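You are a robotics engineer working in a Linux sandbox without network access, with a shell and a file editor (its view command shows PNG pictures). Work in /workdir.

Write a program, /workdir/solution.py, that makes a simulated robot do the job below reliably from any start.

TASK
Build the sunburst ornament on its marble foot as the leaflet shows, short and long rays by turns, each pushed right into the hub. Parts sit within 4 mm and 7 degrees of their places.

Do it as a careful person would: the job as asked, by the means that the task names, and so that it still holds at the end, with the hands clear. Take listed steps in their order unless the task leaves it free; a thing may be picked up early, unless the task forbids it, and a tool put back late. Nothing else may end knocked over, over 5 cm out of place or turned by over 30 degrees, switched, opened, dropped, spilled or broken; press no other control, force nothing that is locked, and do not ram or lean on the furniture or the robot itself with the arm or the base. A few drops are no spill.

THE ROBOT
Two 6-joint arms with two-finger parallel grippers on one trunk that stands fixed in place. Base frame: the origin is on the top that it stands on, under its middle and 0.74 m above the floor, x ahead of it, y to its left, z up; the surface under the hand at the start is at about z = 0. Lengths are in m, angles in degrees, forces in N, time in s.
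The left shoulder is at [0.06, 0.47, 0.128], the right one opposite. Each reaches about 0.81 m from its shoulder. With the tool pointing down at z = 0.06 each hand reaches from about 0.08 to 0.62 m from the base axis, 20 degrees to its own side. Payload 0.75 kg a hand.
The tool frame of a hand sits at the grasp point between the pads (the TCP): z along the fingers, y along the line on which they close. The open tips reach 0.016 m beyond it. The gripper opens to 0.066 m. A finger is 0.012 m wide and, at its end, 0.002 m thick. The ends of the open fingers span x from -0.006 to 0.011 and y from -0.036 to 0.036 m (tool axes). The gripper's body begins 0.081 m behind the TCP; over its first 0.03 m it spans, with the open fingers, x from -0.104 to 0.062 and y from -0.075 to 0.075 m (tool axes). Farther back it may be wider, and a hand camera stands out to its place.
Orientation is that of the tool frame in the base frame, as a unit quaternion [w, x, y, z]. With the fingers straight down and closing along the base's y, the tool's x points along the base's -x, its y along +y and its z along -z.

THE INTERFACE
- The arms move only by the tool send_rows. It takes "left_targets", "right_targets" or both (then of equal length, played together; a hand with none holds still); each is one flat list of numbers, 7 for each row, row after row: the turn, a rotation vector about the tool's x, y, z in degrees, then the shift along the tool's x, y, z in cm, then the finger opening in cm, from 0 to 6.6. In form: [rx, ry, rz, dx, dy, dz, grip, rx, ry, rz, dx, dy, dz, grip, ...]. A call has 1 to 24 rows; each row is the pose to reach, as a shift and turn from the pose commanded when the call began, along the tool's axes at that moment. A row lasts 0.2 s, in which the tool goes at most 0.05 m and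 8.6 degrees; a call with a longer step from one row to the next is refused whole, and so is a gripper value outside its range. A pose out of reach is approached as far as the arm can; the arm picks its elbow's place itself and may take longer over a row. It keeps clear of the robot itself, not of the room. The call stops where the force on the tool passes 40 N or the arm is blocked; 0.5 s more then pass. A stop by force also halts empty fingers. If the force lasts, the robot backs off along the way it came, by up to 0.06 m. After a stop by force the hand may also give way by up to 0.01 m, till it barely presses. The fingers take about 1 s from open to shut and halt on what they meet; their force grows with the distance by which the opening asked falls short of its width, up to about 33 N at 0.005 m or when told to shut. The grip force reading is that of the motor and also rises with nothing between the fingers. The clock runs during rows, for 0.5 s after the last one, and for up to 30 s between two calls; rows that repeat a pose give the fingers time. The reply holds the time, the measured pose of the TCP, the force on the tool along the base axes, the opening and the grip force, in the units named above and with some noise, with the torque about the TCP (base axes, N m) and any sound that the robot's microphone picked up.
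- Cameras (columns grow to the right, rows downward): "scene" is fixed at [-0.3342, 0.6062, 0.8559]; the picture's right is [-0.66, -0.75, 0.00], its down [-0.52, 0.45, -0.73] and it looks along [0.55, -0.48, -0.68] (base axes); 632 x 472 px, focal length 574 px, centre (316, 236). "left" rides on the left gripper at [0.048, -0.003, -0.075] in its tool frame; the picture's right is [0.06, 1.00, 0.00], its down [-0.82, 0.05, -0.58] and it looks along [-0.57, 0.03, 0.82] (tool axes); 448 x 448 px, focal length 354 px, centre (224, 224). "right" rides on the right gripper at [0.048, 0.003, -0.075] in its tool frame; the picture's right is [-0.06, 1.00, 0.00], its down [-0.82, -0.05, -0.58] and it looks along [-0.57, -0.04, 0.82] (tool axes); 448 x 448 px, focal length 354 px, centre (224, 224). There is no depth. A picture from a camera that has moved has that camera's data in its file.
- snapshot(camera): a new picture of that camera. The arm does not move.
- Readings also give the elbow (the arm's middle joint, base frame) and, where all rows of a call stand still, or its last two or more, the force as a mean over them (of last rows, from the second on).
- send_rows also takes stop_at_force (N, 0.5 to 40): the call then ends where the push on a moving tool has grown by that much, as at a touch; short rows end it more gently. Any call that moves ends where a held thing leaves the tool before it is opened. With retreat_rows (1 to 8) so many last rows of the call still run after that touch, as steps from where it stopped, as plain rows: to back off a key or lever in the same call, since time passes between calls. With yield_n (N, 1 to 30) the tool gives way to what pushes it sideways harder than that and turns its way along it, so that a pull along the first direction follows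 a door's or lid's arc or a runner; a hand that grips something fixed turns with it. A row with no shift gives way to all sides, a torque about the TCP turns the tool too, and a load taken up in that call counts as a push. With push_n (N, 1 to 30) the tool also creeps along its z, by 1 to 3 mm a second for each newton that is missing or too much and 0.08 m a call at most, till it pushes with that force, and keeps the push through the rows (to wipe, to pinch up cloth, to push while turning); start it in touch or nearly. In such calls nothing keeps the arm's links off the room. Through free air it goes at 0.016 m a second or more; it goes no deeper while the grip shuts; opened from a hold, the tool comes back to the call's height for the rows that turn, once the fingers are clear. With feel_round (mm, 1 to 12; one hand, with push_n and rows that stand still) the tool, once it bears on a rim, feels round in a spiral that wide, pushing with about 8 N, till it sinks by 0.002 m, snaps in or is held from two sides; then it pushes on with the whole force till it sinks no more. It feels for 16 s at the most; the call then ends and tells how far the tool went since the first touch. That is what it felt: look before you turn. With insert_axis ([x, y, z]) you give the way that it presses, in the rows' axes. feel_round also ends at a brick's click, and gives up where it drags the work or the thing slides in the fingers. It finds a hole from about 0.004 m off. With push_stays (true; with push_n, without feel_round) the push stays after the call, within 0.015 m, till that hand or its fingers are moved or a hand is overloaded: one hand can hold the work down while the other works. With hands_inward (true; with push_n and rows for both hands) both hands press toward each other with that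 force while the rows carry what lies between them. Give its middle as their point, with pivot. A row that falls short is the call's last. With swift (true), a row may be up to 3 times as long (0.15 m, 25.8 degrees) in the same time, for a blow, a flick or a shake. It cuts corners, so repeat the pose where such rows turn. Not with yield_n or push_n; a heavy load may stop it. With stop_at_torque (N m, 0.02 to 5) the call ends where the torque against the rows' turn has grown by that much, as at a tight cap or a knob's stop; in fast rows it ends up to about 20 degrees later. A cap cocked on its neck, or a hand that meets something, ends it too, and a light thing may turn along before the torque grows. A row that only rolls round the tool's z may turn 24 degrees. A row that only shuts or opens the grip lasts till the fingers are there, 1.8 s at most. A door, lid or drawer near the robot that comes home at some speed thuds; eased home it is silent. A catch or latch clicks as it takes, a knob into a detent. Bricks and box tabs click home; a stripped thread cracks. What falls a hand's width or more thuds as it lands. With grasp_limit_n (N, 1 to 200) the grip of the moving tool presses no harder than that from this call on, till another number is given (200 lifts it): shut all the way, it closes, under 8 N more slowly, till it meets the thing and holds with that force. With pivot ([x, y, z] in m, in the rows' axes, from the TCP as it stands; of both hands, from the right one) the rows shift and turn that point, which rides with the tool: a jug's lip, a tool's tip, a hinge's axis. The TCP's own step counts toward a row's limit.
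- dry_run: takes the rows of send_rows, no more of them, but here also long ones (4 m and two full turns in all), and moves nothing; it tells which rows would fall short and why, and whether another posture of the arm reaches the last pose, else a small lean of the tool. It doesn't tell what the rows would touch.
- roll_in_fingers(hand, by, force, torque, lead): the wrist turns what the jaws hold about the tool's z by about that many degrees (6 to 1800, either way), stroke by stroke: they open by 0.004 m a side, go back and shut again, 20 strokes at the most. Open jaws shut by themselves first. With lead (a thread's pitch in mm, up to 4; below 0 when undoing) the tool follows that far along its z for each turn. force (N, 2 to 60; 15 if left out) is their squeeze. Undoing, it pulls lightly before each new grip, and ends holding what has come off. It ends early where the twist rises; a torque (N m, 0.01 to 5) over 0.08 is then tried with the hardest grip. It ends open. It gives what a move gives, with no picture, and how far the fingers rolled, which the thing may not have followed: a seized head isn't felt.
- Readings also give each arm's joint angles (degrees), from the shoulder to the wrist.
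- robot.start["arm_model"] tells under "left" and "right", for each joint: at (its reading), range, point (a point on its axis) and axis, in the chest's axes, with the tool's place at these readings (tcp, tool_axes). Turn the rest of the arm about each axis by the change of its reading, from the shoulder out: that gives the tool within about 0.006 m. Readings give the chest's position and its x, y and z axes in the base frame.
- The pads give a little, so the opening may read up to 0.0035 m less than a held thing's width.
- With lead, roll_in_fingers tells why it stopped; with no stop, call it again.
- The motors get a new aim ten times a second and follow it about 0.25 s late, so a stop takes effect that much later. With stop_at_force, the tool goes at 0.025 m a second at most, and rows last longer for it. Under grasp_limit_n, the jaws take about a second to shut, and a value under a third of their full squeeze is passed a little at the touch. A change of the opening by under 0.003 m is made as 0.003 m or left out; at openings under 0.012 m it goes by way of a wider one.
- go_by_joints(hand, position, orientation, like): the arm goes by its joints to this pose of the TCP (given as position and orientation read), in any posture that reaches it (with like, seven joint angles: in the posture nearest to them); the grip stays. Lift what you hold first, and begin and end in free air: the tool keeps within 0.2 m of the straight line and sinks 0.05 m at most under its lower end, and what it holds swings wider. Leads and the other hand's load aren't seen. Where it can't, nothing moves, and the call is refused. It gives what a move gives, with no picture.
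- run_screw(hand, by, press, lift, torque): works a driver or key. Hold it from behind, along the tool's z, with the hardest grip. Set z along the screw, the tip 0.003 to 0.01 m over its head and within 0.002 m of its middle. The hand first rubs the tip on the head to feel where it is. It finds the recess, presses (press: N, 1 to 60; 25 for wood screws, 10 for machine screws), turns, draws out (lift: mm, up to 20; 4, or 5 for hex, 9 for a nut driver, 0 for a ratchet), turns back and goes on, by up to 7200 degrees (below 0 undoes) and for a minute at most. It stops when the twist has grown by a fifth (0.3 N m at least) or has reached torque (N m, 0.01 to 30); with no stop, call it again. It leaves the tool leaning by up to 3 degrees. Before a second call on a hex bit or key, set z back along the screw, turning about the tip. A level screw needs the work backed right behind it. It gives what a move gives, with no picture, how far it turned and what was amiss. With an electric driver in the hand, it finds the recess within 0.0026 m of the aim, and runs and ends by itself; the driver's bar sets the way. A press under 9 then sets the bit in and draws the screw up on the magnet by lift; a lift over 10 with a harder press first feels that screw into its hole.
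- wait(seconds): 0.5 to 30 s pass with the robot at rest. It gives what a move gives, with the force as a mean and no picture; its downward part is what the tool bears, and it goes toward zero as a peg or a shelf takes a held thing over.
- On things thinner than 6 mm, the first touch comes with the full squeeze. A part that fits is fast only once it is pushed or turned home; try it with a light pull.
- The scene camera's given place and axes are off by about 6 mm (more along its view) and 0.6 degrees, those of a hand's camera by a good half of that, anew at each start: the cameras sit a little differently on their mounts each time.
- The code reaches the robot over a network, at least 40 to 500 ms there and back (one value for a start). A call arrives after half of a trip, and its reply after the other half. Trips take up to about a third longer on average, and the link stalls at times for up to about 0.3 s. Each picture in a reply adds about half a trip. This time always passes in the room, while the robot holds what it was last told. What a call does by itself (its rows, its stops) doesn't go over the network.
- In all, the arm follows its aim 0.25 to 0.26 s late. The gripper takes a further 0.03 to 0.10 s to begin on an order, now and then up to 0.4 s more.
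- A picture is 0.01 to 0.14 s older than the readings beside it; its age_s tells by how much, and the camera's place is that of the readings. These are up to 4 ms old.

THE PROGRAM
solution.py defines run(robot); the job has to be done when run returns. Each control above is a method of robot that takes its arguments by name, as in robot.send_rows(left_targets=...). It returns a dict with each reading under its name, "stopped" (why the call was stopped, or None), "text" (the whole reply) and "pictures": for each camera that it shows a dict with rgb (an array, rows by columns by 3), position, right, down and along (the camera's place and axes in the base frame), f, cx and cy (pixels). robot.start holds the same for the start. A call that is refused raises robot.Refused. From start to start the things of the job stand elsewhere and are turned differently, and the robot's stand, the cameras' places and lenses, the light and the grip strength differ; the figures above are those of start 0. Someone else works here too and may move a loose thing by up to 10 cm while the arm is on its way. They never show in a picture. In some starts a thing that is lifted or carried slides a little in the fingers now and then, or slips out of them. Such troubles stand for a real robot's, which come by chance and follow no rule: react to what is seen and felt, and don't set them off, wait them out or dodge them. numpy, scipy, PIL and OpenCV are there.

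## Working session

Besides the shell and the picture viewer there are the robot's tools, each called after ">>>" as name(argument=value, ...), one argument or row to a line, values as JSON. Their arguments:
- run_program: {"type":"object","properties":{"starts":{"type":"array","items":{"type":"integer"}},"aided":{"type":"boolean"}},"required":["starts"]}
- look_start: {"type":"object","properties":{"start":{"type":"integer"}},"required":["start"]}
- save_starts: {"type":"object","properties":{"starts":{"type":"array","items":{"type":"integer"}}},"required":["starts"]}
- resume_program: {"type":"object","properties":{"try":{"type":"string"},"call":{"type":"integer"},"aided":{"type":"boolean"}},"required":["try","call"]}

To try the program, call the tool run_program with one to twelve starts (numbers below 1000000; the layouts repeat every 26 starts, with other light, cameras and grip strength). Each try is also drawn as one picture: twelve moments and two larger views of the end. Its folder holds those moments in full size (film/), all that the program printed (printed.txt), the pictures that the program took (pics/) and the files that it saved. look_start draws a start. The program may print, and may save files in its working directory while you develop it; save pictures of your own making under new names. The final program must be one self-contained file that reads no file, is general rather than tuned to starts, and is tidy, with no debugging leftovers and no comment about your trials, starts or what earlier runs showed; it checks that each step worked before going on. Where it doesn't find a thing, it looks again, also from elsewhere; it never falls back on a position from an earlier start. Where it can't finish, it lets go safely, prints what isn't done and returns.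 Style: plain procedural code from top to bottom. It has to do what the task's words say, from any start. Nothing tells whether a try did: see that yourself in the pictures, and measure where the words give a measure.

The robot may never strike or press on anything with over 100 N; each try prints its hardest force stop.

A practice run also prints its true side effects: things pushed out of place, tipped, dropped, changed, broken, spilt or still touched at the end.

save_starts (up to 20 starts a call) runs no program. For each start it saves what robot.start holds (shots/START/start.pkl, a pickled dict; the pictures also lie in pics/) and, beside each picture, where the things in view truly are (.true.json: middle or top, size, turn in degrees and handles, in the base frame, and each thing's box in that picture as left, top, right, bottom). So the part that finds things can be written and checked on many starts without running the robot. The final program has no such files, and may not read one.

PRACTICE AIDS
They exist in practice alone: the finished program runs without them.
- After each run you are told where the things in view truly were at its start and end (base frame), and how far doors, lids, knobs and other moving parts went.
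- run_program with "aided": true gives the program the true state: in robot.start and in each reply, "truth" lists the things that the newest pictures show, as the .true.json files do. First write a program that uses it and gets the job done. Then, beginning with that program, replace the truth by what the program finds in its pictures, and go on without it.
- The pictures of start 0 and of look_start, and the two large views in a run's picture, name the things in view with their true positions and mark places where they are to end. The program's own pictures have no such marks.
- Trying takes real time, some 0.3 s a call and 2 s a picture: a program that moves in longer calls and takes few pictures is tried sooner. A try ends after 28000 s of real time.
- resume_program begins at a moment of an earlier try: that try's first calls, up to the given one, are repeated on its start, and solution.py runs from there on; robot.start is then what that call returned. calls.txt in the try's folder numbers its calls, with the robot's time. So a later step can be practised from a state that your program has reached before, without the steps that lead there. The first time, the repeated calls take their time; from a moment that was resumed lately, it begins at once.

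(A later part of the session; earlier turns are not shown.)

```bash
cd /workdir && cat src/p3_motion.py
```

```text
# ---------------------------------------------------------------- planning

JOINT_WEIGHTS = np.array([1.2, 1.2, 1.0, 0.6, 0.7, 0.45])
LINK_BALLS = [(k, balls_along(start, end, radius)) for k, start, end, radius in LINKS]
LINK_BALLS[0] = (1, LINK_BALLS[0][1][4:])
FAR = 0.04
MAY_STAND = {"leaflet": solid(corners([0.29, -0.1, 0], [0.7, 0.8, 0.28])),  # kept clear till these are found
             **{name: solid(corners([-0.1, -0.4, 0], [0.5, 0.4, 0.14])) for name in ("foot", *BLOCKS)}}


def load_of(hand):
    return next((name for name in found_things() if parents[name] == hand), None)


def obstacles(hand, leave_out=(), other_arm=True):
    """The bodies that this arm has to keep off."""
    held = [hand] if other_arm else HANDS
    names = [name for name in found_things() if name not in leave_out and parents[name] not in held]
    unknown = [body for name, body in MAY_STAND.items() if name not in poses]
    return FIXTURES + unknown + thing_bodies(names) + (arm_bodies(OTHER[hand]) if other_arm else [])


def gaps(centres, radii, bodies):
    """For each set of balls, its least distance from the bodies, FAR at most."""
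    points, sizes = np.ascontiguousarray(centres.reshape(-1, 3).T), np.tile(radii, len(centres))
    least, squares = np.full(len(sizes), FAR), (points ** 2).sum(0)
    for planes, centre, extent in bodies:
        near = np.flatnonzero(squares - 2 * centre @ points < (extent + FAR + radii.max()) ** 2 - centre @ centre)
        least[near] = np.minimum(least[near], (planes[:, :3] @ points[:, near] + planes[:, 3:]).max(0) - sizes[near])
    return least.reshape(len(centres), len(radii)).min(1)


def clearance(hand, q, bodies, opening, load=None):
    """How far the arm, at each of these postures, keeps from the bodies and from itself."""
    frames = link_poses(poses[hand + " base"], q)
    balls = hand_balls(opening)
    if load:
        part = BALLS[kind_of(load)]
        balls = np.vstack([balls, np.column_stack([carry(poses[load], part[:, :3]), part[:, 3]])])
    parts = [(6, balls)] + LINK_BALLS
    centres = np.concatenate([carry(frames[k], rows[:, :3]) for k, rows in parts], 1)
    least = gaps(centres, np.concatenate([rows[:, 3] for _, rows in parts]), bodies)
    outer = balls[(balls[:, 2] > -0.135) & (balls[:, 3] > 0.01)]
    for k, start, end, radius in LINKS[:2]:
        centres = carry(inverse(frames[k]) @ frames[6], outer[:, :3])
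        least = np.minimum(least, 4 * gaps(centres, outer[:, 3], [rod(start, 0.85 * np.array(end), radius - 0.003)]))
    return least


def slack(hand, q):
    """How far the nearest joint is from its end."""
    read = q - arms[hand].error
    return np.minimum(read - JOINT_LOW[hand], JOINT_HIGH[hand] - read).min(-1)


def postures(hand, tools):
    return joint_angles(poses[hand + " base"], tools)


def slide(tools, way, distances):
    """Each tool pose shifted along its way by each of the distances."""
    return shift(np.asarray(way)[..., None, :] * np.asarray(distances)[:, None]) @ tools[..., None, :, :]


def stroke_costs(hand, strokes, bodies, opening):
    """For rows of postures: a cost that grows near obstacles and joint ends, infinite if unfit."""
    room = slack(hand, strokes).min(1)
    fit_rows = np.flatnonzero((room > 0) & (np.abs(np.diff(strokes, axis=1)).max((1, 2), initial=0) < 0.8))
    costs = np.full(len(strokes), np.inf)
    for batch in np.array_split(fit_rows, 1 + len(fit_rows) // 150) if len(fit_rows) else ():
        gap = clearance(hand, strokes[batch].reshape(-1, 6), bodies, opening).reshape(len(batch), -1).min(1)
        costs[batch] = np.where(gap > 2.5 * MM, 6 * np.exp(-gap / 0.005) + 4 * np.exp(-room[batch] / 0.04), np.inf)
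    return costs


def travel(first, second):
    return np.linalg.norm((first - second) * JOINT_WEIGHTS, axis=-1)


def route(hand, goal):
    """Postures that lead from the present one to the goal through free air, or None."""
    bodies, opening, load = obstacles(hand), arms[hand].opening, load_of(hand)
    ends = np.array([joints(hand), goal])
    end_gaps = clearance(hand, ends, bodies, opening, load)

    def free(q):
        from_ends = travel(q[:, None], ends)
        needed = np.minimum((end_gaps - 0.002 - 0.25 * np.abs(end_gaps) + 0.03 * from_ends).min(1), 0.02)
        return clearance(hand, q, bodies, opening, load) > needed

    def passable(first, second):
        return free(np.linspace(first, second, 3 + int(travel(first, second) / 0.03))).all()

    if passable(*ends):
        return ends[1:]
    tools = tool_at(hand, ends)
    ways = [np.broadcast_to(Z, (2, 3)), -tools[:, :3, 2], unit(Z + X - tools[:, :3, 2])]
    nodes = np.vstack([postures(hand, slide(tools, way, [0.04, 0.08, 0.14])).reshape(-1, 6) for way in ways])
    nodes = np.vstack([nodes[slack(hand, nodes) > 0], HOME[hand]])
    mixes = rng.random((250, 1))
    drawn = mixes * rng.choice(nodes, 250) + (1 - mixes) * rng.choice(nodes, 250)
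    drawn += rng.normal(size=(250, 6)) * rng.uniform(0.03, 0.3, (250, 1)) / JOINT_WEIGHTS
    nodes = np.vstack([nodes, drawn[slack(hand, drawn) > 0]])
    nodes = np.vstack([ends, nodes[free(nodes)][:90]])
    lengths = travel(nodes[:, None], nodes) + 0.15
    for _ in range(200):
        reached, before = dijkstra(lengths, indices=0, return_predecessors=True)
        if np.isinf(reached[1]):
            return None
        path = [1]
        while path[0]:
            path.insert(0, before[path[0]])
        blocked = [(a, b) for a, b in zip(path, path[1:]) if not passable(nodes[a], nodes[b])]
        if not blocked:
            return nodes[path[1:]]
        for a, b in blocked:
            lengths[a, b] = lengths[b, a] = 0
    return None


def way_up(hand):
    """Postures that lift the hand above everything on the bench, leaning it as the reach demands."""
    tool = where(hand)
    rise = max(0.33 - tool[2, 3], 0.01) * (Z - 0.1 * X)
    axis = unit(np.cross(tool[:3, 3] - SHOULDER[hand][:3, 3], Z))
    shares = np.linspace(0.25, 1, 4)[:, None]
    leans = np.arange(0, 60, 5)[:, None, None] * DEG * shares * axis
    tools = from_twist(np.concatenate([leans, 0 * leans], -1).reshape(-1, 6)).reshape(-1, 4, 4, 4) @ tool
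    tools[..., :3, 3] = tool[:3, 3] + shares * rise
    paths = postures(hand, tools)
    return paths[np.argmax(np.isfinite(paths).all((1, 2)) & (slack(hand, paths[:, -1]) > 0))]


def looking_from(hand, eyes, target, up):
    """Tool poses whose camera is at the eyes, sees the target and has `up` toward the picture's top."""
    cameras = aimed(eyes, target - eyes, np.cross(target - eyes, up)) @ turn(0, -6 * DEG)
    return cameras @ inverse(poses[hand + " camera"])


HOME = {hand: joint_angles(SHOULDER[hand], shift([0.27, 0.42 * SIDE[hand], 0.34]) @ turn(1, np.pi)) for hand in HANDS}


# ---------------------------------------------------------------- moving

def camera_as_read(data):
    pose = shift(data["position"])
    pose[:3, :3] = Rotation.from_matrix(np.column_stack([data["right"], data["down"], data["along"]])).as_matrix()
    return pose


def hear(reply):
    """Takes the readings from a reply; the tool's pose refines the coarser joint angles."""
    for hand, arm in arms.items():
        q = np.radians(reply[hand + "_joint angles"])[[0, 1, 3, 4, 5, 6]]
        q[[0, 3, 5]] *= -SIDE[hand]
        pose = shift(reply[hand + "_position"])
        pose[:3, :3] = Rotation.from_quat(np.roll(reply[hand + "_orientation"], -1)).as_matrix()
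        trust = 0.0006 / np.array([0.0008] * 3 + [0.00012] * 3)
        rows = trust[:, None] * joint_twists(SHOULDER[hand], q)
        misfit = trust * to_twist(inverse(link_poses(SHOULDER[hand], q)[6]) @ pose)
        arm.read = q + np.linalg.solve(rows.T @ rows + np.eye(6), rows.T @ misfit)
        arm.opening = max(reply[hand + "_gripper_width"], 0)
        arm.squeeze = reply[hand + "_finger_force"]
        arm.force = np.array(reply[hand + "_contact_force"])


def begin(robot):
    hear(robot.start)
    for hand, arm in arms.items():
        arm.aim, arm.grip = arm.read, 0.066
        arm.mount = inverse(link_poses(SHOULDER[hand], arm.read)[6]) @ camera_as_read(robot.start["pictures"][hand])
        note(hand + " base", None, SHOULDER[hand], 0)
        note(hand + " camera", hand, arm.mount, 0)
    doubt_arms()


def small_steps(hand, aims, pace):
    """Fills in postures between the aims, so that no row is longer than the pace allows."""
    steps = []
    for first, second in zip([arms[hand].aim, *aims], aims):
        tools = link_poses(SHOULDER[hand], np.linspace(first, second, 21))[6]
        twists = to_twist(inverse(tools[:-1]) @ tools[1:])
        sizes = np.maximum(np.linalg.norm(twists[:, :3], axis=1) / (7.5 * DEG), np.linalg.norm(twists[:, 3:], axis=1) / 0.04)
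        steps += list(np.linspace(first, second, 2 + int(20 * sizes.max() / pace))[1:])
    return np.array(steps)


def as_rows(hand, aims):
    tools = link_poses(SHOULDER[hand], np.vstack([arms[hand].aim, aims]))[6]
    twists = to_twist(inverse(tools[0]) @ tools[1:]) * np.repeat([1 / DEG, 100], 3)
    for before, twist in zip(twists, twists[1:]):
        if np.linalg.norm(twist[:3] - before[:3]) > 180:
            twist[:3] -= 360 * unit(twist[:3])
    return {hand + "_targets": np.column_stack([twists, np.full(len(aims), 100 * arms[hand].grip)]).ravel().tolist()}


def allowed(robot, hand, path):
    """Asks the robot whether it can follow these postures."""
    steps = small_steps(hand, path - arms[hand].error, 1)
    steps = steps[np.unique(np.linspace(0, len(steps) - 1, 24).round().astype(int))]
    try:
        return "fall short" not in robot.dry_run(**as_rows(hand, steps))["text"]
    except robot.Refused:
        return False


def follow(robot, hand, path, pace=1.0, **options):
    """Sends the arm through these postures and lets it settle."""
    arm = arms[hand]
    steps = small_steps(hand, np.vstack([path, path[-1]]) - arm.error, pace)
    for part in np.array_split(steps, 1 + (len(steps) - 1) // 24):
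        reply = robot.send_rows(**as_rows(hand, part), **options)
        hear(reply)
        arm.aim = part[-1]
        if reply["stopped"] or "out of reach" in reply["text"]:
            arm.aim = arm.read
            raise Failed(f"the {hand} arm stopped: {reply['stopped'] or 'out of reach'}")
    return reply


def set_grip(robot, hand, opening):
    arm = arms[hand]
    arm.grip = min(opening, 0.066)
    hear(robot.send_rows(**as_rows(hand, np.tile(arm.aim, (3, 1)))))


def go(robot, hand, strokes, costs):
    """Moves to the start of the cheapest stroke that can be reached, and tells which that is."""
    tried = []
    for k in np.argsort(costs)[:np.isfinite(costs).sum()]:
        if any(travel(strokes[k, 0], other) < 0.25 for other in tried):
            continue
        tried.append(strokes[k, 0])
        partner = arm_bodies(OTHER[hand]) + thing_bodies(filter(None, [load_of(OTHER[hand])]))
        if clearance(hand, strokes[k], partner, 0.066).min() < 0.015:
            park(robot, OTHER[hand])
        path = route(hand, strokes[k, 0])
        if path is not None and allowed(robot, hand, np.vstack([path, strokes[k]])):
            follow(robot, hand, np.repeat(path, 2, axis=0)[:-1])
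            return k
        if len(tried) == 8:
            break
    raise Failed(f"the {hand} arm finds no way there")


def park(robot, hand):
    path = route(hand, HOME[hand])
    if path is None:
        raise Failed(f"the {hand} arm finds no way back")
    follow(robot, hand, np.repeat(path, 2, axis=0)[:-1])


def snapshot(robot, hand):
    data = robot.snapshot(camera=hand)["pictures"][hand]
    arms[hand].read = joint_angles(SHOULDER[hand], camera_as_read(data) @ inverse(arms[hand].mount))
    picture = picture_from(hand, data)
    picture.stance = {each: (arm.read, arm.opening) for each, arm in arms.items()}
    mask_fingers(picture)
    return picture


def move_to_view(robot, hand, points, far, liking=lambda ways: 0, leave_out=()):
    """Brings a camera to where it sees the points from about this far.

    liking gives a cost for each direction from the points to the camera.
    """
    middle, count = points.mean(0), 2500
    ways = unit(rng.normal(size=(count, 3)))
    ways[:, 2] = np.abs(ways[:, 2])
    distances = far * rng.uniform(0.85, 1.4, count)
    tools = looking_from(hand, middle + distances[:, None] * ways, middle, rng.normal(size=(count, 3)))
    q = postures(hand, tools)
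    costs = liking(ways) + 3 * np.abs(distances / far - 1) + 0.4 * travel(q, joints(hand))
    costs[~(slack(hand, q) > 2 * DEG)] = np.inf
    costs[np.argsort(costs)[150:]] = np.inf
    bodies = in_the_way(hand, leave_out)
    chosen = np.flatnonzero(np.isfinite(costs))
    gap = clearance(hand, q[chosen], obstacles(hand), arms[hand].opening, load_of(hand))
    costs[chosen] += np.where(gap > 0.015, np.exp(-gap / 0.015), np.inf)
    for k in np.flatnonzero(np.isfinite(costs)):
        costs[k] += 6 * hidden(middle + distances[k] * ways[k], points, bodies, 3 * MM).mean()
    go(robot, hand, q[:, None], costs)


def creep_up(robot, hand, tool, way, point, within, trim=None):
    """Comes to a tool pose along a way till a point (tool axes) is on that line.

    The joints stick and sag, but alike each time: so the last stretch is repeated with a corrected
    aim. Returns that correction.
    """
    path = postures(hand, slide(tool, way, np.linspace(-0.012, 0, 5)))
    for _ in range(7):
        follow(robot, hand, path if trim is None else path + trim)
        miss = (carry(tool, point[None]) - carry(where(hand), point[None]))[0]
        aside = miss - way * (miss @ way)
        if trim is None:
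            trim = path[-1] - joints(hand)
        elif np.linalg.norm(aside) < within and abs(miss @ way) < within + MM:
            break
        else:
            trim = trim + 0.8 * (postures(hand, shift(miss) @ tool) - path[-1])
    return trim
```

```bash
cd /workdir && cat src/p4_task.py && cat src/dev.py && cat tmp/load.py tmp/truth.py tmp/t3.py tmp/x1.py tmp/mont.py
```

```text
# ---------------------------------------------------------------- finding the parts

NUDGED = spread(0.05, 2, 2, 0.1)
LOOSE_IN_HAND = spread(4, 2, 1.5, 1.5)


def stock(holder):
    """Notes the parts that belong on a holder."""
    if holder == "hub holder":
        note("hub", holder, HUB_ON_HOLDER, spread(1, 2, 0.7, 0.5))
    elif holder == "ray holder":
        for name in RAYS:
            note(name, holder, shift(RAY_SLOTS[kind_of(name)][int(name[-1])]), spread(1.5, 1, 0.5, 0.2))


def take_in(picture):
    """Learns from a picture where everything in it stands."""
    for name in THINGS:
        if name in poses:
            sight(picture, name)
        elif name in LOOKS and discover(picture, name):
            stock(name)


def from_direction(way, weight):
    return lambda ways: weight * np.linalg.norm(ways - unit(np.array(way, float)), axis=1)


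def survey(robot):
    """Finds everything on the bench from above, and with that the errors of both arms."""
    for hand in HANDS:
        follow(robot, hand, way_up(hand))
    park(robot, "right")
    views = [("left", (0.15, 0.22, 0), (0.1, 0.1, 1), 0.42), ("left", (0.14, 0.05, 0), (0.5, 0.5, 1), 0.4),
             ("left", (0.36, 0.3, 0.05), (-0.35, -0.35, 1), 0.55), ("left", (0.08, 0.18, 0), (0.7, 0, 1), 0.4),
             ("right", (0.15, -0.22, 0), (0.1, -0.1, 1), 0.42), ("right", (0.14, 0, 0), (0.5, -0.5, 1), 0.4),
             ("right", (0.2, -0.1, 0), (-0.1, -0.7, 1), 0.35)]
    pictures = []
    for hand, target, way, far in views:
        if pictures and pictures[-1].hand != hand:
            park(robot, OTHER[hand])
        move_to_view(robot, hand, np.array([target], float), far, from_direction(way, 6), THINGS)
        pictures.append(snapshot(robot, hand))
        take_in(pictures[-1])
    doubt_arms()
    for name in found_things():
        doubt_afresh(name, spread(0.05, 3, 8, 0.1) if parents[name] is None else spread(1.5, 1.5, 0.6, 0.3))
    for picture in pictures:
        for hand, arm in arms.items():
            arm.read, arm.opening = picture.stance[hand]
        take_in(picture)


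# ---------------------------------------------------------------- picking and fitting

def grasps(kind):
    """Tool poses in a part's axes, by lean and by spin about its axis, and a cost for each lean."""
    spins = np.arange(0, 360, 180 if kind == "hub" else 10) * DEG
    leans = np.arange(-70, 71, 5 if kind == "hub" else 10) * DEG
    if kind in BEADS:
        point, depth, costs = 0, 0.009, 0.5 * leans ** 2
    elif kind == "hub":
        point, depth, costs = 0.012, 0.009, 0.5 * leans ** 2
    else:
        point, depth, costs = RAY_LENGTH[kind] - 0.014, 0.008, 2 * (leans + 10 * DEG) ** 2
    tools = shift(point * Z) @ turn(2, spins) @ turn(1, leans[:, None] + np.pi) @ shift([-PAD_X, 0, -depth])
    return tools, costs


def width_of(kind):
    return 2 * (BEADS[kind][0] if kind in BEADS else HUB_HALF if kind == "hub" else HEAD_PROFILE[1, 0])


def seat_of(name, socket=0):
    """Where a part belongs: the thing that bears it, its pose there, and how far it slides in."""
    large, small = (2 * BEADS[kind][1] for kind in BEADS)
    if name == "hub":
        return "foot", shift((FOOT_TOP + large + small + HUB_FLAT) * Z), POST_TOP - FOOT_TOP - large - small
    if name in BEADS:
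        bottom = FOOT_TOP + (name == "small bead") * large
        return "foot", shift((bottom + BEADS[name][1]) * Z), POST_TOP - bottom
    return "hub", turn(1, socket * SOCKET_PITCH) @ shift((HUB_RADIUS - SOCKET_DEPTH) * Z), SOCKET_DEPTH


def mouth_of(kind):
    """The point of a part that meets the post or the socket first."""
    return -Z * (BEADS[kind][1] if kind in BEADS else HUB_FLAT if kind == "hub" else 0)


def fitting_strokes(hand, name, seat, tools):
    """Strokes that fit a part held at these tool poses (part axes), and their costs."""
    bearer, pose, depth = seat
    pose = where(bearer) @ pose
    strokes = postures(hand, slide(pose @ tools, pose[:3, 2], np.linspace(depth + 0.02, -0.003, 3)))
    bodies = obstacles(hand, [name], False)
    return strokes, stroke_costs(hand, strokes, bodies, width_of(kind_of(name)) + 0.012)


def picking_strokes(hand, name, tools):
    """Strokes that take a part at these tool poses (part axes) and lift it, and their costs."""
    tools = where(name) @ tools
    strokes = postures(hand, np.concatenate([slide(tools, tools[:, :3, 2], [-0.04, -0.02, 0]),
                                             slide(tools, Z, [0.03])], 1))
    return strokes, stroke_costs(hand, strokes, obstacles(hand, [], False), width_of(kind_of(name)) + 0.02)


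def plan_pick(hand, name, seat):
    tools, lean_costs = grasps(kind_of(name))
    flat = tools.reshape(-1, 4, 4)
    fitting = fitting_strokes(hand, name, seat, flat)[1].reshape(tools.shape[:2]).min(1)
    strokes, costs = picking_strokes(hand, name, flat)
    return flat, strokes, costs + np.repeat(fitting + lean_costs, tools.shape[1])


def pick(robot, name, seat):
    """Takes a part so that it can be fitted with the same grip, and tells with which hand."""
    kind = kind_of(name)
    plans = {hand: plan_pick(hand, name, seat) for hand in HANDS}
    hand = min(HANDS, key=lambda each: plans[each][2].min())
    tools, strokes, costs = plans[hand]
    arms[hand].grip = min(width_of(kind) + 0.024, 0.066)
    grasp = tools[go(robot, hand, strokes, costs)]
    take_in(snapshot(robot, hand))
    tool = where(name) @ grasp
    way, pad = tool[:3, 2], np.array([PAD_X, 0, 0.009])
    trim = creep_up(robot, hand, shift(-0.028 * way) @ tool, way, pad, 2 * MM)
    take_in(snapshot(robot, hand))
    creep_up(robot, hand, where(name) @ grasp, way, pad, MM, trim)
    set_grip(robot, hand, 0)
    hand_over(name, hand)
    doubt_more(name, LOOSE_IN_HAND)
    sight(snapshot(robot, hand), name)
    follow(robot, hand, postures(hand, slide(where(hand), Z, [0.015, 0.03, 0.045])), 0.5)
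    doubt_more(name, LOOSE_IN_HAND / 4)
    sight(snapshot(robot, hand), name)
    return hand


def line_up(robot, hand, name, seat):
    """Brings the held part to just before its place, as both cameras see it."""
    bearer, pose, depth = seat
    kind = kind_of(name)
    spins = turn(2, np.arange(0, 360, 180 if kind == "hub" else 6) * DEG)
    strokes, costs = fitting_strokes(hand, name, seat, spins @ inverse(poses[name]))
    costs += 0.3 * travel(strokes[:, 0], joints(hand))
    pose = pose @ spins[go(robot, hand, strokes, np.nan_to_num(costs, nan=np.inf, posinf=np.inf))]
    axis = (where(bearer) @ pose)[:3, 2]
    own = unit(where(hand + " camera")[:3, 3] - where(name)[:3, 3])
    points = carry(where(bearer) @ pose, mouth_of(kind) + np.outer(depth + np.array([-0.005, 0.01, 0.025]), Z))
    move_to_view(robot, OTHER[hand], points, 0.17, lambda ways: 3 * (ways @ own) ** 2 + 3 * (ways @ axis - 0.4) ** 2,
                 [name, bearer])
    trim = None
    for gap in (0.006, 0.003):
        for each in (hand, OTHER[hand]):
            take_in(snapshot(robot, each))
        tool = where(bearer) @ pose @ shift((depth + gap) * Z) @ inverse(poses[name])
        trim = creep_up(robot, hand, tool, -axis, carry(poses[name], mouth_of(kind)[None])[0], 0.5 * MM, trim)
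    for each in (hand, OTHER[hand]):
        take_in(snapshot(robot, each))
    return pose, trim


def slide_in(robot, hand, name, seat, pose, trim):
    bearer, _, depth = seat
    tool = where(bearer) @ pose @ inverse(poses[name])
    axis = (where(bearer) @ pose)[:3, 2]
    for stop in (depth - 0.007, -0.002):
        start = (where(hand)[:3, 3] - tool[:3, 3]) @ axis
        follow(robot, hand, postures(hand, slide(tool, axis, np.linspace(start, stop, 8)[1:])) + trim)
    for each in (hand, OTHER[hand]):
        take_in(snapshot(robot, each))


def let_go(robot, hand, name, seat, pose):
    set_grip(robot, hand, width_of(kind_of(name)) + 0.016)
    note(name, seat[0], pose, spread(2, 2, 0.6, 2))
    tool = where(hand)
    follow(robot, hand, postures(hand, slide(tool, -tool[:3, 2], [0.02, 0.045])), 0.5)
    for each in (hand, OTHER[hand]):
        take_in(snapshot(robot, each))


def fit_part(robot, name, seat):
    hand = pick(robot, name, seat)
    pose, trim = line_up(robot, hand, name, seat)
    slide_in(robot, hand, name, seat, pose, trim)
    let_go(robot, hand, name, seat, pose)


def run(robot):
    begin(robot)
    survey(robot)
    for name in (*BEADS, "hub"):
        fit_part(robot, name, seat_of(name))


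# ================================================================ DEV ONLY
import pickle, time, traceback, sys, os
np.set_printoptions(precision=2, suppress=True, linewidth=200)
DEV = SimpleNamespace(n=0, pics=[], log=[], fits=[], t0=time.time(), t=0, truth={}, raw=[])
def dev_fmt(T):
    return f"{T[:3,3]*1000} rot {to_twist(T)[:3]/DEG}"
def say(*a):
    print(f"[{DEV.n} t{DEV.t:.0f} r{time.time()-DEV.t0:.0f}]", *a, flush=True)
class Spy:
    def __init__(s, robot): s.r = robot; s.start = robot.start; s.Refused = robot.Refused
    def __getattr__(s, name):
        def call(**kw):
            DEV.n += 1
            try: reply = getattr(s.r, name)(**kw)
            except s.r.Refused as e:
                say("REFUSED", name, e); raise
            DEV.t = reply.get("t", DEV.t)
            DEV.last = reply
            for th in reply.get("truth", None) or []: DEV.truth[th["name"]] = th
            if name == "dry_run" and "fall short" in reply["text"]: say("dry:", reply["text"][:200])
            if name not in ("snapshot", "dry_run"):
                extra = [l for l in reply["text"].split("\n") if not l.startswith(("t:", "left_", "right_", "chest", "left joints", "right joints"))]
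                if extra or reply["stopped"]: say("REPLY", reply["stopped"], extra)
            return reply
        return call
def dev_overlay(pic):
    im = cv2.resize(np.ascontiguousarray(pic.rgb), None, fx=2, fy=2, interpolation=cv2.INTER_CUBIC)
    cam = where(pic.hand + " camera")
    for n, ok in pic.ok.items():
        if n not in poses: continue
        T = inverse(cam) @ where(n)
        rows, _ = showing(pic, kind_of(n), T, cam, in_the_way(pic.hand, [n]) + finger_bodies(pic.hand))
        col = {True: (0, 255, 0), False: (255, 0, 0), None: (0, 200, 255)}[ok]
        for u, v in pixels(pic, carry(T, rows[::2, :3])):
            x, y = int(round(2 * u)), int(round(2 * v)); im[y:y + 2, x:x + 2] = col
    cv2.putText(im, f"{pic.n} {pic.hand}", (30, 30), 0, 0.9, (255, 255, 0), 2)
    cv2.imwrite(f"o{pic.n:04d}.jpg", im[..., ::-1], [1, 85])
def dev_flush():
    if DEV.pics:
        pic = DEV.pics.pop(); dev_overlay(pic); say("pic", pic.n, pic.hand, " ".join(DEV.fits)); DEV.fits.clear()
def wrap(name):
    def deco(f):
        g = globals()[name]; globals()[name] = lambda *a, **k: f(g, *a, **k)
    return deco
@wrap("picture_from")
def _(g, hand, data):
    p = g(hand, data); p.rgb = data["rgb"]; p.n = DEV.n; p.ok = {}; DEV.pics.append(p); return p
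@wrap("snapshot")
def _(g, *a):
    dev_flush(); p = g(*a); DEV.raw.append((p.n, p.hand, remembered(), {h: dict(vars(arms[h])) for h in HANDS})); return p
@wrap("fit")
def _(g, p, n, prior):
    r = g(p, n, prior)
    if r: DEV.fits.append(f"{n.replace(' ','').replace('holder','H').replace('short','s').replace('long','l').replace('ray','r')}:{r.support:.2f}/{r.strain:.0f}")
    return r
@wrap("sight")
def _(g, p, n, *a):
    r = p.ok[n] = g(p, n, *a); return r
@wrap("follow")
def _(g, robot, hand, path, *a, **k):
    dev_flush()
    r = g(robot, hand, path, *a, **k); arm = arms[hand]
    DEV.log.append((DEV.n, hand, arm.aim.copy(), arm.read.copy(), r[hand + "_contact_force"], r[hand + "_wrist_torque"], load_of(hand), path[-1] - path[max(len(path) - 2, 0)]))
    name = load_of(hand)
    if name and getattr(DEV, "seat", None):
        b, pose, depth = DEV.seat; rel = inverse(where(b) @ pose) @ where(name); m = carry(rel, mouth_of(kind_of(name))[None])[0] - mouth_of(kind_of(name))
        if np.linalg.norm(m[:2]) < 0.02: say(f"   mouth {m*1000} (entry {depth*1000:.0f}) tilt {rel[:2,2]/DEG} F {arm.force} lag {(arm.aim-arm.read)/DEG} w {arm.opening*1000:.1f}")
    return r
@wrap("set_grip")
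def _(g, robot, hand, *a):
    dev_flush(); r = g(robot, hand, *a); say("grip", hand, a, f"-> {arms[hand].opening*1000:.1f} mm {arms[hand].squeeze} N"); return r
@wrap("go")
def _(g, robot, hand, strokes, costs):
    dev_flush(); k = g(robot, hand, strokes, costs); say("go", hand, (strokes[k, 0] / DEG).round(), f"cost {costs[k]:.1f} best {costs.min():.1f} of {np.isfinite(costs).sum()}"); return k
@wrap("creep_up")
def _(g, robot, hand, tool, way, point, *a):
    n = DEV.n; r = g(robot, hand, tool, way, point, *a)
    say("creep", DEV.n - n, "calls; miss", (inverse(tool) @ where(hand) @ np.r_[point, 1] - np.r_[point, 1])[:3] * 1000, "rot", to_twist(inverse(tool) @ where(hand))[:3] / DEG); return r
def dev_state():
    for n in found_things(): say("  ", n, "on", parents[n], dev_fmt(poses[n]))
    for h in HANDS: say("  ", h, arms[h].error / DEG, "+-", np.sqrt(np.diag(covariance)[ROWS[h]]) / DEG, "cam", dev_fmt(inverse(arms[h].mount) @ poses[h + " camera"]))
def dev_save(tag):
    dev_flush(); pickle.dump((remembered(), {h: vars(arms[h]) for h in HANDS}, {k: v for k, v in globals().items() if k in DEV_KEEP}), open(f"ck{DEV.n:04d}.pkl", "wb")); say("CHECKPOINT", tag)
DEV_KEEP = ()
def dev_load(path):
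    m, a, g = pickle.load(open(path, "rb")); DEV.n = int(path[-8:-4])
    for h in HANDS: vars(arms[h]).update(a[h])
    recall(m); globals().update(g)
@wrap("survey")
def _(g, robot):
    g(robot); DEV.fits.clear(); dev_state(); dev_save("survey")
@wrap("pick")
def _(g, robot, name, seat, *a):
    DEV.seat = None; say("PICK", name); r = g(robot, name, seat, *a); say("  in hand", dev_fmt(poses[name])); dev_save("picked " + name); return r
@wrap("line_up")
def _(g, robot, hand, name, seat, *a):
    DEV.seat = seat; r = g(robot, hand, name, seat, *a); say("  in hand", dev_fmt(poses[name])); return r
@wrap("fit_part")
def _(g, robot, name, *a):
    r = g(robot, name, *a); say("FITTED", name, parents[name], dev_fmt(poses[name])); dev_save("fitted " + name); return r
_run = run
def run(robot):
    try:
        (dev_main if "dev_main" in globals() else _run)(Spy(robot))
    except Exception:
        traceback.print_exc(file=sys.stdout)
    dev_flush(); dev_state(); pickle.dump(DEV.log, open("log.pkl", "wb")); pickle.dump(DEV.raw, open("raw.pkl", "wb")); say("END")
import sys,glob,types,pickle,time,os
sys.path.insert(0,'/workdir/tmp')
src=''.join(open(f).read() for f in sorted(glob.glob('/workdir/src/p*.py')))
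open('/workdir/tmp/sol_all.py','w').write(src)
from sol_all import *
import sol_all as M
from mont import mont
np.set_printoptions(precision=3,suppress=True,linewidth=170)
def campose(d):
    T=shift(d['position']); u,_,v=np.linalg.svd(np.stack([d['right'],d['down'],d['along']],1)); T[:3,:3]=u@v; return T
def overlay(pic,rgb,names,scale=2,ok={}):
    im=cv2.resize(np.ascontiguousarray(rgb),None,fx=scale,fy=scale,interpolation=cv2.INTER_CUBIC)
    cam=where(pic.hand+' camera')
    for n in names:
        if n not in poses: continue
        T=inverse(cam)@where(n); rows,_=showing(pic,kind_of(n),T,cam,in_the_way(pic.hand,[n])+finger_bodies(pic.hand))
        col={True:(0,255,0),False:(255,0,0),None:(0,200,255)}[ok.get(n)]
        for u,v in pixels(pic,carry(T,rows[:,:3])):
            x,y=int(round((u+0.5)*scale-1)),int(round((v+0.5)*scale-1)); im[y:y+2,x:x+2]=col
    return im
import json
from PIL import Image
def ck(path):
    m,a,g=pickle.load(open(path,'rb'))
    for h in HANDS: vars(arms[h]).update(a[h])
    recall(m); vars(M).update(g)
def loadpic(run,n):
    f=[f for f in glob.glob(f'{run}/pics/{n:03d}_*.json') if 'true' not in f][0]; d=json.load(open(f)); h=f.split('_')[-1][:-5]
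    d['rgb']=np.array(Image.open(f[:-5]+'.png').convert('RGB')); return h,d
def replay(run,n):
    raw=pickle.load(open(run+'/raw.pkl','rb')); fs=[f for f in sorted(glob.glob(run+'/pics/*.png'),key=lambda f:int(os.path.basename(f).split('_')[0])) if '/000_' not in f and 'scene' not in f]
    fs=fs[len(fs)-len(raw):]
    k=[r[0] for r in raw].index(n); _,h,m,a=raw[k]
    for g in HANDS: vars(arms[g]).update(a[g])
    recall(m); d=json.load(open(fs[k][:-4]+'.json')); d=dict(d); d['rgb']=np.array(Image.open(fs[k]).convert('RGB'))
    d.setdefault('cx',224); d.setdefault('cy',224)
    p=picture_from(h,d); mask_fingers(p); p.rgb=d['rgb']; return p
from load import *
import json
LAY=[s for s in range(26) if s!=5]+[31]
def setup(s):
    poses.clear(); parents.clear(); covariance[:]=0
    st=pickle.load(open(f'/workdir/shots/{s}/start.pkl','rb'))
    class R: start=st
    begin(R)
    for h in HANDS: arms[h].read=arms[h].aim=HOME[h].copy()
    T=json.load(open(f'/workdir/shots/{s}/pics/000_scene.true.json'))['things']
    N={'marble foot':'foot'}
    note('foot',None,shift([0.14,0,0])@turn(2,-90*DEG),0)
    hub=None
    for t in T:
        n=N.get(t['name'],t['name']); c=np.array(t['centre'])
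        if n in LOOKS: note(n,None,shift([c[0],c[1],BEADS[n][1] if n in BEADS else 0])@turn(2,t['yaw']*DEG),0); stock(n)
        if n=='round hub': hub=shift([c[0],c[1],0])@turn(2,t['yaw']*DEG)
    if 'hub holder' not in poses and hub is not None: note('hub holder',None,hub,0); stock('hub holder')
from truth import *
for s in LAY:
    setup(s); t=time.time(); out=[]
    for n in (*BEADS,'hub'):
        if n not in poses: out.append(n+' ?'); continue
        seat=seat_of(n); o=n[:5]
        for h in HANDS:
            T,q,c=plan_pick(h,n,seat); k=c.argmin(); lean=np.degrees(np.arctan2(T[k][2,0],-T[k][2,2]))
            o+=f' {h[0]}:{c[k]:.1f}@{lean:.0f}' if np.isfinite(c[k]) else f' {h[0]}:--'
        out.append(o); note(n,seat[0],seat[1],0)
    print(s,'y0',where('foot')[1,3],' | '.join(out),'%.1fs'%(time.time()-t),[n for n in LOOKS if n not in poses])

def dev_main(robot):
    dev_load("/workdir/runs/015_start10/ck0127.pkl"); hear(robot.start)
    name = "short ray 0"; seat = seat_of(name, SOCKET)
    hand = pick(robot, name, seat)
    pose, trim = line_up(robot, hand, name, seat)
    dev_save("lined")
    bearer, _, depth = seat
    tool = where(bearer) @ pose @ inverse(poses[name]); axis = (where(bearer) @ pose)[:3, 2]
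    start = depth + 0.003
    for stop in np.array([10, 5, 0, -5, -10, -15, -20, -25]) * MM:
        follow(robot, hand, postures(hand, slide(tool, axis, np.linspace(start, stop, 3)[1:])) + trim); start = stop
        take_in(snapshot(robot, OTHER[hand])); say(DEV.truth.get("marble foot"))
    let_go(robot, hand, name, seat, pose)
SOCKET = 1
import sys
from PIL import Image,ImageDraw
def mont(fs,out,cols=3,scale=1,rot=False):
    ims=[Image.open(f).convert('RGB') if isinstance(f,str) else Image.fromarray(f) for f in fs]
    if rot: ims=[i.rotate(180) for i in ims]
    ims=[i.resize((int(i.width*scale),int(i.height*scale)),Image.BICUBIC) for i in ims]
    w=max(i.width for i in ims);h=max(i.height for i in ims)
    cols=min(cols,len(ims))
    W=Image.new('RGB',(w*cols,h*((len(ims)+cols-1)//cols)))
    for k,i in enumerate(ims):
        ImageDraw.Draw(i).text((3,3),str(k),fill=(255,0,0)); W.paste(i,(w*(k%cols),h*(k//cols)))
    W.save(out)
if __name__=='__main__':
    mont(sys.argv[4:],'tmp/m.png',int(sys.argv[1]),float(sys.argv[2]),int(sys.argv[3]))
```

```bash
cd /workdir && ls runs && ls runs/016* && sed -n 1,200p runs/016*/printed.txt | cut -c1-260
```

```text
002_start1
004_start0
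005_start0
006_start0
006_start21
007_start0
008_start0
009_start0
010_start0
011_start0
012_start0
013_start10
014_start10
015_start1
015_start10
016_start10
calls.txt
ck0140.pkl
ck0164.pkl
film
film.png
log.pkl
o0130.jpg
o0133.jpg
o0138.jpg
o0140.jpg
o0145.jpg
o0146.jpg
o0154.jpg
o0155.jpg
o0163.jpg
o0164.jpg
o0166.jpg
o0168.jpg
o0170.jpg
o0172.jpg
o0174.jpg
o0176.jpg
o0178.jpg
o0180.jpg
o0183.jpg
o0184.jpg
pics
printed.txt
raw.pkl
solution.py
[127 t0 r290] PICK short ray 0
[129 t212 r295] go right [  55.   27.   77.   16.  101. -146.] cost 1.3 best 1.3 of 156
[130 t212 r296] pic 130 right rH:0.96/3 sr0:0.82/1 sr1:0.86/0 lr0:0.73/1
[132 t217 r301] creep 2 calls; miss [ 1.12  1.26 -0.36] rot [-0.24  0.14  0.16]
[133 t217 r303] pic 133 right sr0:0.83/4 sr1:0.86/3 lr0:0.86/6
[136 t223 r310] creep 3 calls; miss [0.21 0.52 0.23] rot [-0.64 -0.5   0.32]
[137 t225 r312] grip right (0,) -> 11.8 mm 22.7 N
[138 t225 r314] pic 138 right sr0:0.78/0
[140 t227 r318]   in hand [36.48 -1.05 64.24] rot [ -38.53 -144.62    9.47]
[140 t227 r318] pic 140 right sr0:0.78/1
[140 t227 r318] CHECKPOINT picked short ray 0
[142 t231 r325]    mouth [-0.3   2.38 36.43] (entry 15) tilt [-0.27 -0.72] F [2.5 4.3 5.6] lag [-0.11 -0.2   0.98  0.98 -0.6  -0.37] w 11.8
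[142 t231 r325] go right [  67.   20.   69.   41.   77. -106.] cost 0.3 best 0.3 of 17
[144 t235 r332] go left [-54. -28. 139. -73.  46. -28.] cost 0.6 best 0.6 of 122
[145 t235 r333] pic 145 right sr0:0.72/2
[146 t235 r336] pic 146 left rH:0.74/6 hub:0.51/7 sr0:0.57/9 sr2:0.54/2 sr3:0.48/3 lr2:0.78/0
[147 t238 r339]    mouth [ 0.65  3.17 22.35] (entry 15) tilt [-0.14 -0.93] F [-0.6  1.4  4.5] lag [-0.04  0.23  0.21  0.99 -0.04 -0.26] w 11.8
[148 t240 r342]    mouth [-0.09 -0.24 18.4 ] (entry 15) tilt [-0.09  0.14] F [3.6 5.1 4.6] lag [-0.07 -0.12  0.3   0.89  0.04 -0.15] w 11.8
[149 t242 r345]    mouth [ 1.65 -0.92 18.18] (entry 15) tilt [-0.5   0.25] F [3.7 8.7 5.4] lag [-0.16 -0.26  0.11  0.96  0.04 -0.3 ] w 11.8
[150 t244 r348]    mouth [ 1.53 -1.33 20.64] (entry 15) tilt [-0.64  0.36] F [2.4 4.1 2.8] lag [-0.21 -0.11 -0.15  0.95 -0.03 -0.29] w 11.8
[151 t246 r351]    mouth [-0.05 -0.03 23.67] (entry 15) tilt [-0.52  0.33] F [-2.8 -8.8 -1.1] lag [-0.14  0.16 -0.11  0.93 -0.18 -0.43] w 11.8
[152 t248 r354]    mouth [-0.67  1.01 22.55] (entry 15) tilt [-0.36  0.2 ] F [-1.7 -5.2  0.4] lag [-0.07  0.22  0.01  0.97 -0.19 -0.4 ] w 11.8
[153 t250 r357]    mouth [-1.95  1.48 22.23] (entry 15) tilt [-0.1   0.04] F [ 0.8 -0.8  3.2] lag [-0.01  0.13  0.39  1.01 -0.18 -0.4 ] w 11.8
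[153 t250 r357] creep 7 calls; miss [ 0.1  -2.26 -1.54] rot [-0.06 -0.01  0.11]
[154 t250 r358] pic 154 right sr0:0.65/7
[155 t250 r361] pic 155 left rH:0.76/1 hub:0.52/3 sr0:0.47/1 sr2:0.57/2 sr3:0.48/0 lr2:0.74/0
[156 t254 r364]    mouth [-0.23  0.53 15.43] (entry 15) tilt [-0.4  -0.01] F [2.9 4.9 4.8] lag [-0.11 -0.28  0.65  1.21 -0.17 -0.59] w 11.8
[157 t256 r368]    mouth [ 1.28  0.1  14.57] (entry 15) tilt [-0.6   0.06] F [4.7 9.7 4.3] lag [-0.11 -0.52  0.48  1.21 -0.11 -0.32] w 11.8
[158 t258 r372]    mouth [ 2.45 -0.96 15.72] (entry 15) tilt [-0.96  0.28] F [2.1 2.6 0. ] lag [-0.11 -0.44 -0.04  1.11  0.   -0.47] w 11.8
[159 t260 r374]    mouth [-0.27 -0.45 19.99] (entry 15) tilt [-0.73  0.2 ] F [-0.4 -1.4  0.3] lag [-0.13 -0.16 -0.06  1.1  -0.02 -0.47] w 11.8
[160 t262 r378]    mouth [-1.13 -0.08 19.97] (entry 15) tilt [-0.53  0.07] F [ 0.7 -2.   1. ] lag [-0.16 -0.02  0.05  1.15  0.01 -0.51] w 11.8
[161 t264 r381]    mouth [-1.51  0.33 19.32] (entry 15) tilt [-0.3  -0.04] F [1.9 6.1 5.4] lag [-0.18 -0.06  0.34  1.21 -0.05 -0.39] w 11.8
[162 t266 r383]    mouth [ 0.49  0.35 16.25] (entry 15) tilt [-0.47 -0.06] F [3.4 7.9 4.6] lag [-0.19 -0.22  0.27  1.29  0.01 -0.32] w 11.8
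[162 t266 r383] creep 7 calls; miss [1.32 0.35 1.25] rot [-0.43  0.19  0.13]
[163 t266 r385] pic 163 right sr0:0.60/8
[164 t266 r388]   in hand [36.54 -0.81 65.01] rot [ -36.41 -144.67    9.34]
[164 t266 r388] pic 164 left rH:0.73/1 hub:0.53/3 sr0:0.55/1 sr2:0.57/2 sr3:0.44/0 lr2:0.76/0
[164 t266 r388] CHECKPOINT lined
[165 t269 r391]    mouth [-0.1  -0.66 13.16] (entry 15) tilt [-0.24  0.3 ] F [ 0.6 -2.1  3.3] lag [-0.01  0.07  0.24  0.89 -0.37 -0.14] w 11.8
[166 t269 r393] {'name': 'marble foot', 'centre': [0.14, 0.1, 0.053], 'size': [0.14, 0.09, 0.105], 'yaw': -90.0, 'tilt': 0, 'foot_top_z': [0.0, 0.105]}
[166 t269 r394] pic 166 left rH:0.74/1 hub:0.53/1 sr0:0.55/1 sr2:0.59/2 sr3:0.44/0 lr2:0.72/0
[167 t271 r398]    mouth [-0.41  0.21  8.83] (entry 15) tilt [-0.26  0.3 ] F [-0.8 -1.7  3.1] lag [ 0.07  0.09  0.33  0.89 -0.42 -0.27] w 11.8
[168 t271 r400] {'name': 'marble foot', 'centre': [0.14, 0.1, 0.053], 'size': [0.14, 0.09, 0.105], 'yaw': -90.0, 'tilt': 0, 'foot_top_z': [0.0, 0.105]}
[168 t271 r400] pic 168 left rH:0.73/0 hub:0.52/1 sr0:0.58/2 sr2:0.60/2 sr3:0.44/0
[169 t273 r404]    mouth [-1.38  0.66  3.78] (entry 15) tilt [-0.09  0.23] F [1.5 1.7 5.4] lag [ 0.07  0.06  0.38  0.88 -0.27 -0.15] w 11.8
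[170 t273 r406] {'name': 'marble foot', 'centre': [0.14, 0.1, 0.053], 'size': [0.14, 0.09, 0.105], 'yaw': -90.0, 'tilt': 0, 'foot_top_z': [0.0, 0.105]}
[170 t273 r406] pic 170 left rH:0.75/1 hub:0.53/2 sr0:0.56/1 sr2:0.58/2 sr3:0.46/0
[171 t275 r409]    mouth [-1.66  0.7  -0.75] (entry 15) tilt [-0.11  0.25] F [0.4 1.1 4.3] lag [ 0.08  0.03  0.52  0.89 -0.38 -0.21] w 11.8
[172 t275 r411] {'name': 'marble foot', 'centre': [0.14, 0.1, 0.053], 'size': [0.14, 0.09, 0.105], 'yaw': -90.0, 'tilt': 0, 'foot_top_z': [0.0, 0.105]}
[172 t275 r411] pic 172 left rH:0.74/1 hub:0.54/2 sr0:0.57/0 sr2:0.57/1 sr3:0.42/0
[173 t277 r416]    mouth [-1.6   0.41 -5.03] (entry 15) tilt [-0.08  0.33] F [1.5 1.9 5.8] lag [ 0.11  0.12  0.46  0.81 -0.45 -0.15] w 11.8
[174 t277 r418] {'name': 'marble foot', 'centre': [0.14, 0.1, 0.053], 'size': [0.14, 0.09, 0.105], 'yaw': -90.0, 'tilt': 0, 'foot_top_z': [0.0, 0.105]}
[174 t277 r418] pic 174 left rH:0.74/0 hub:0.49/3 sr0:0.54/4 sr2:0.60/2 sr3:0.47/0
[175 t280 r423]    mouth [-2.95  0.39 -7.2 ] (entry 15) tilt [0.22 0.39] F [ 0.1 -5.1  5.5] lag [ 0.18  0.4   0.44  0.6  -0.45 -0.22] w 11.8
[176 t280 r425] {'name': 'marble foot', 'centre': [0.14, 0.1, 0.053], 'size': [0.14, 0.09, 0.105], 'yaw': -90.0, 'tilt': 0, 'foot_top_z': [0.0, 0.105]}
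[176 t280 r425] pic 176 left rH:0.73/0 hub:0.41/8 sr0:0.52/0 sr2:0.62/2 sr3:0.46/0
[177 t282 r430]    mouth [-4.46  0.58 -7.88] (entry 15) tilt [0.44 0.34] F [-0.1 -7.1  9.8] lag [ 0.22  0.79  0.59  0.59 -0.61 -0.56] w 11.8
[178 t282 r431] {'name': 'marble foot', 'centre': [0.14, 0.1, 0.053], 'size': [0.14, 0.09, 0.105], 'yaw': -90.0, 'tilt': 0, 'foot_top_z': [0.0, 0.105]}
[178 t282 r431] pic 178 left rH:0.74/0 hub:0.30/5 sr0:0.46/0 sr2:0.60/2 sr3:0.43/3
[179 t284 r437]    mouth [-6.47 -0.18 -7.9 ] (entry 15) tilt [0.77 0.62] F [-0.1 -8.8 13.2] lag [ 0.32  1.22  0.67  0.2  -0.8  -0.9 ] w 11.8
[180 t284 r439] {'name': 'marble foot', 'centre': [0.14, 0.1, 0.053], 'size': [0.14, 0.09, 0.105], 'yaw': -90.0, 'tilt': 0, 'foot_top_z': [0.0, 0.105]}
[180 t284 r439] pic 180 left rH:0.75/0 hub:0.28/4 sr0:0.45/1 sr2:0.62/1 sr3:0.42/0
[181 t287 r446] grip right (np.float64(0.0288),) -> 28.9 mm 0.0 N
[183 t289 r451] pic 183 right hub:0.61/17 sr0:0.48/7
[184 t289 r453] pic 184 left rH:0.74/0 hub:0.57/2 sr0:0.47/14 sr2:0.54/1 sr3:0.42/0 lr2:0.62/0
[184 t289 r453]    foot on None [139.08  99.67  -0.39] rot [  0.1    0.01 -89.79]
[184 t289 r453]    hub holder on None [210.56 267.12  -0.18] rot [   0.04    0.02 -100.29]
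[184 t289 r453]    ray holder on None [ 205.93 -184.52   -0.15] rot [  -0.02   -0.16 -129.11]
[184 t289 r453]    leaflet on None [466.73 420.9    0.03] rot [ -0.03   0.02 -76.02]
[184 t289 r453]    large bead on foot [-0.13  0.46 48.96] rot [  -0.56    0.31 -101.49]
[184 t289 r453]    small bead on foot [ 0.42 -0.19 75.02] rot [ -0.32   0.31 -23.98]
[184 t289 r453]    hub on foot [ -0.02   0.56 125.48] rot [ 0.12 -0.47  0.11]
[184 t289 r453]    short ray 0 on hub [ 8.64 -0.01 20.58] rot [-19.45  22.96 -76.23]
[184 t289 r453]    short ray 1 on ray holder [-22.08 -26.15   9.04] rot [-0.12  0.23 -0.01]
[184 t289 r453]    short ray 2 on ray holder [ 21.98 -26.1    8.47] rot [ 0.26 -0.17  0.04]
[184 t289 r453]    short ray 3 on ray holder [ 66.11 -25.89   8.96] rot [0.32 0.1  0.07]
[184 t289 r453]    long ray 0 on ray holder [-43.89  26.18   8.88] rot [1.37 2.06 0.1 ]
[184 t289 r453]    long ray 1 on ray holder [-0.11 25.99  8.77] rot [ 2.04 -0.12  0.01]
[184 t289 r453]    long ray 2 on ray holder [44.09 26.16  8.84] rot [-1.99  0.74 -0.07]
[184 t289 r453]    left [ 0.23 -0.41  0.24 -0.09  0.01  2.32] +- [0.31 0.07 0.03 0.01 0.02 0.34] cam [ 0.87 -0.45  3.94] rot [-0.02 -0.05 -0.05]
[184 t289 r453]    right [ 0.17 -0.33  0.03 -0.21  0.5   0.07] +- [0.31 0.09 0.06 0.02 0.02 0.34] cam [ 3.   -1.91  5.92] rot [ 0.39  0.36 -0.07]
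[184 t289 r453] END
```

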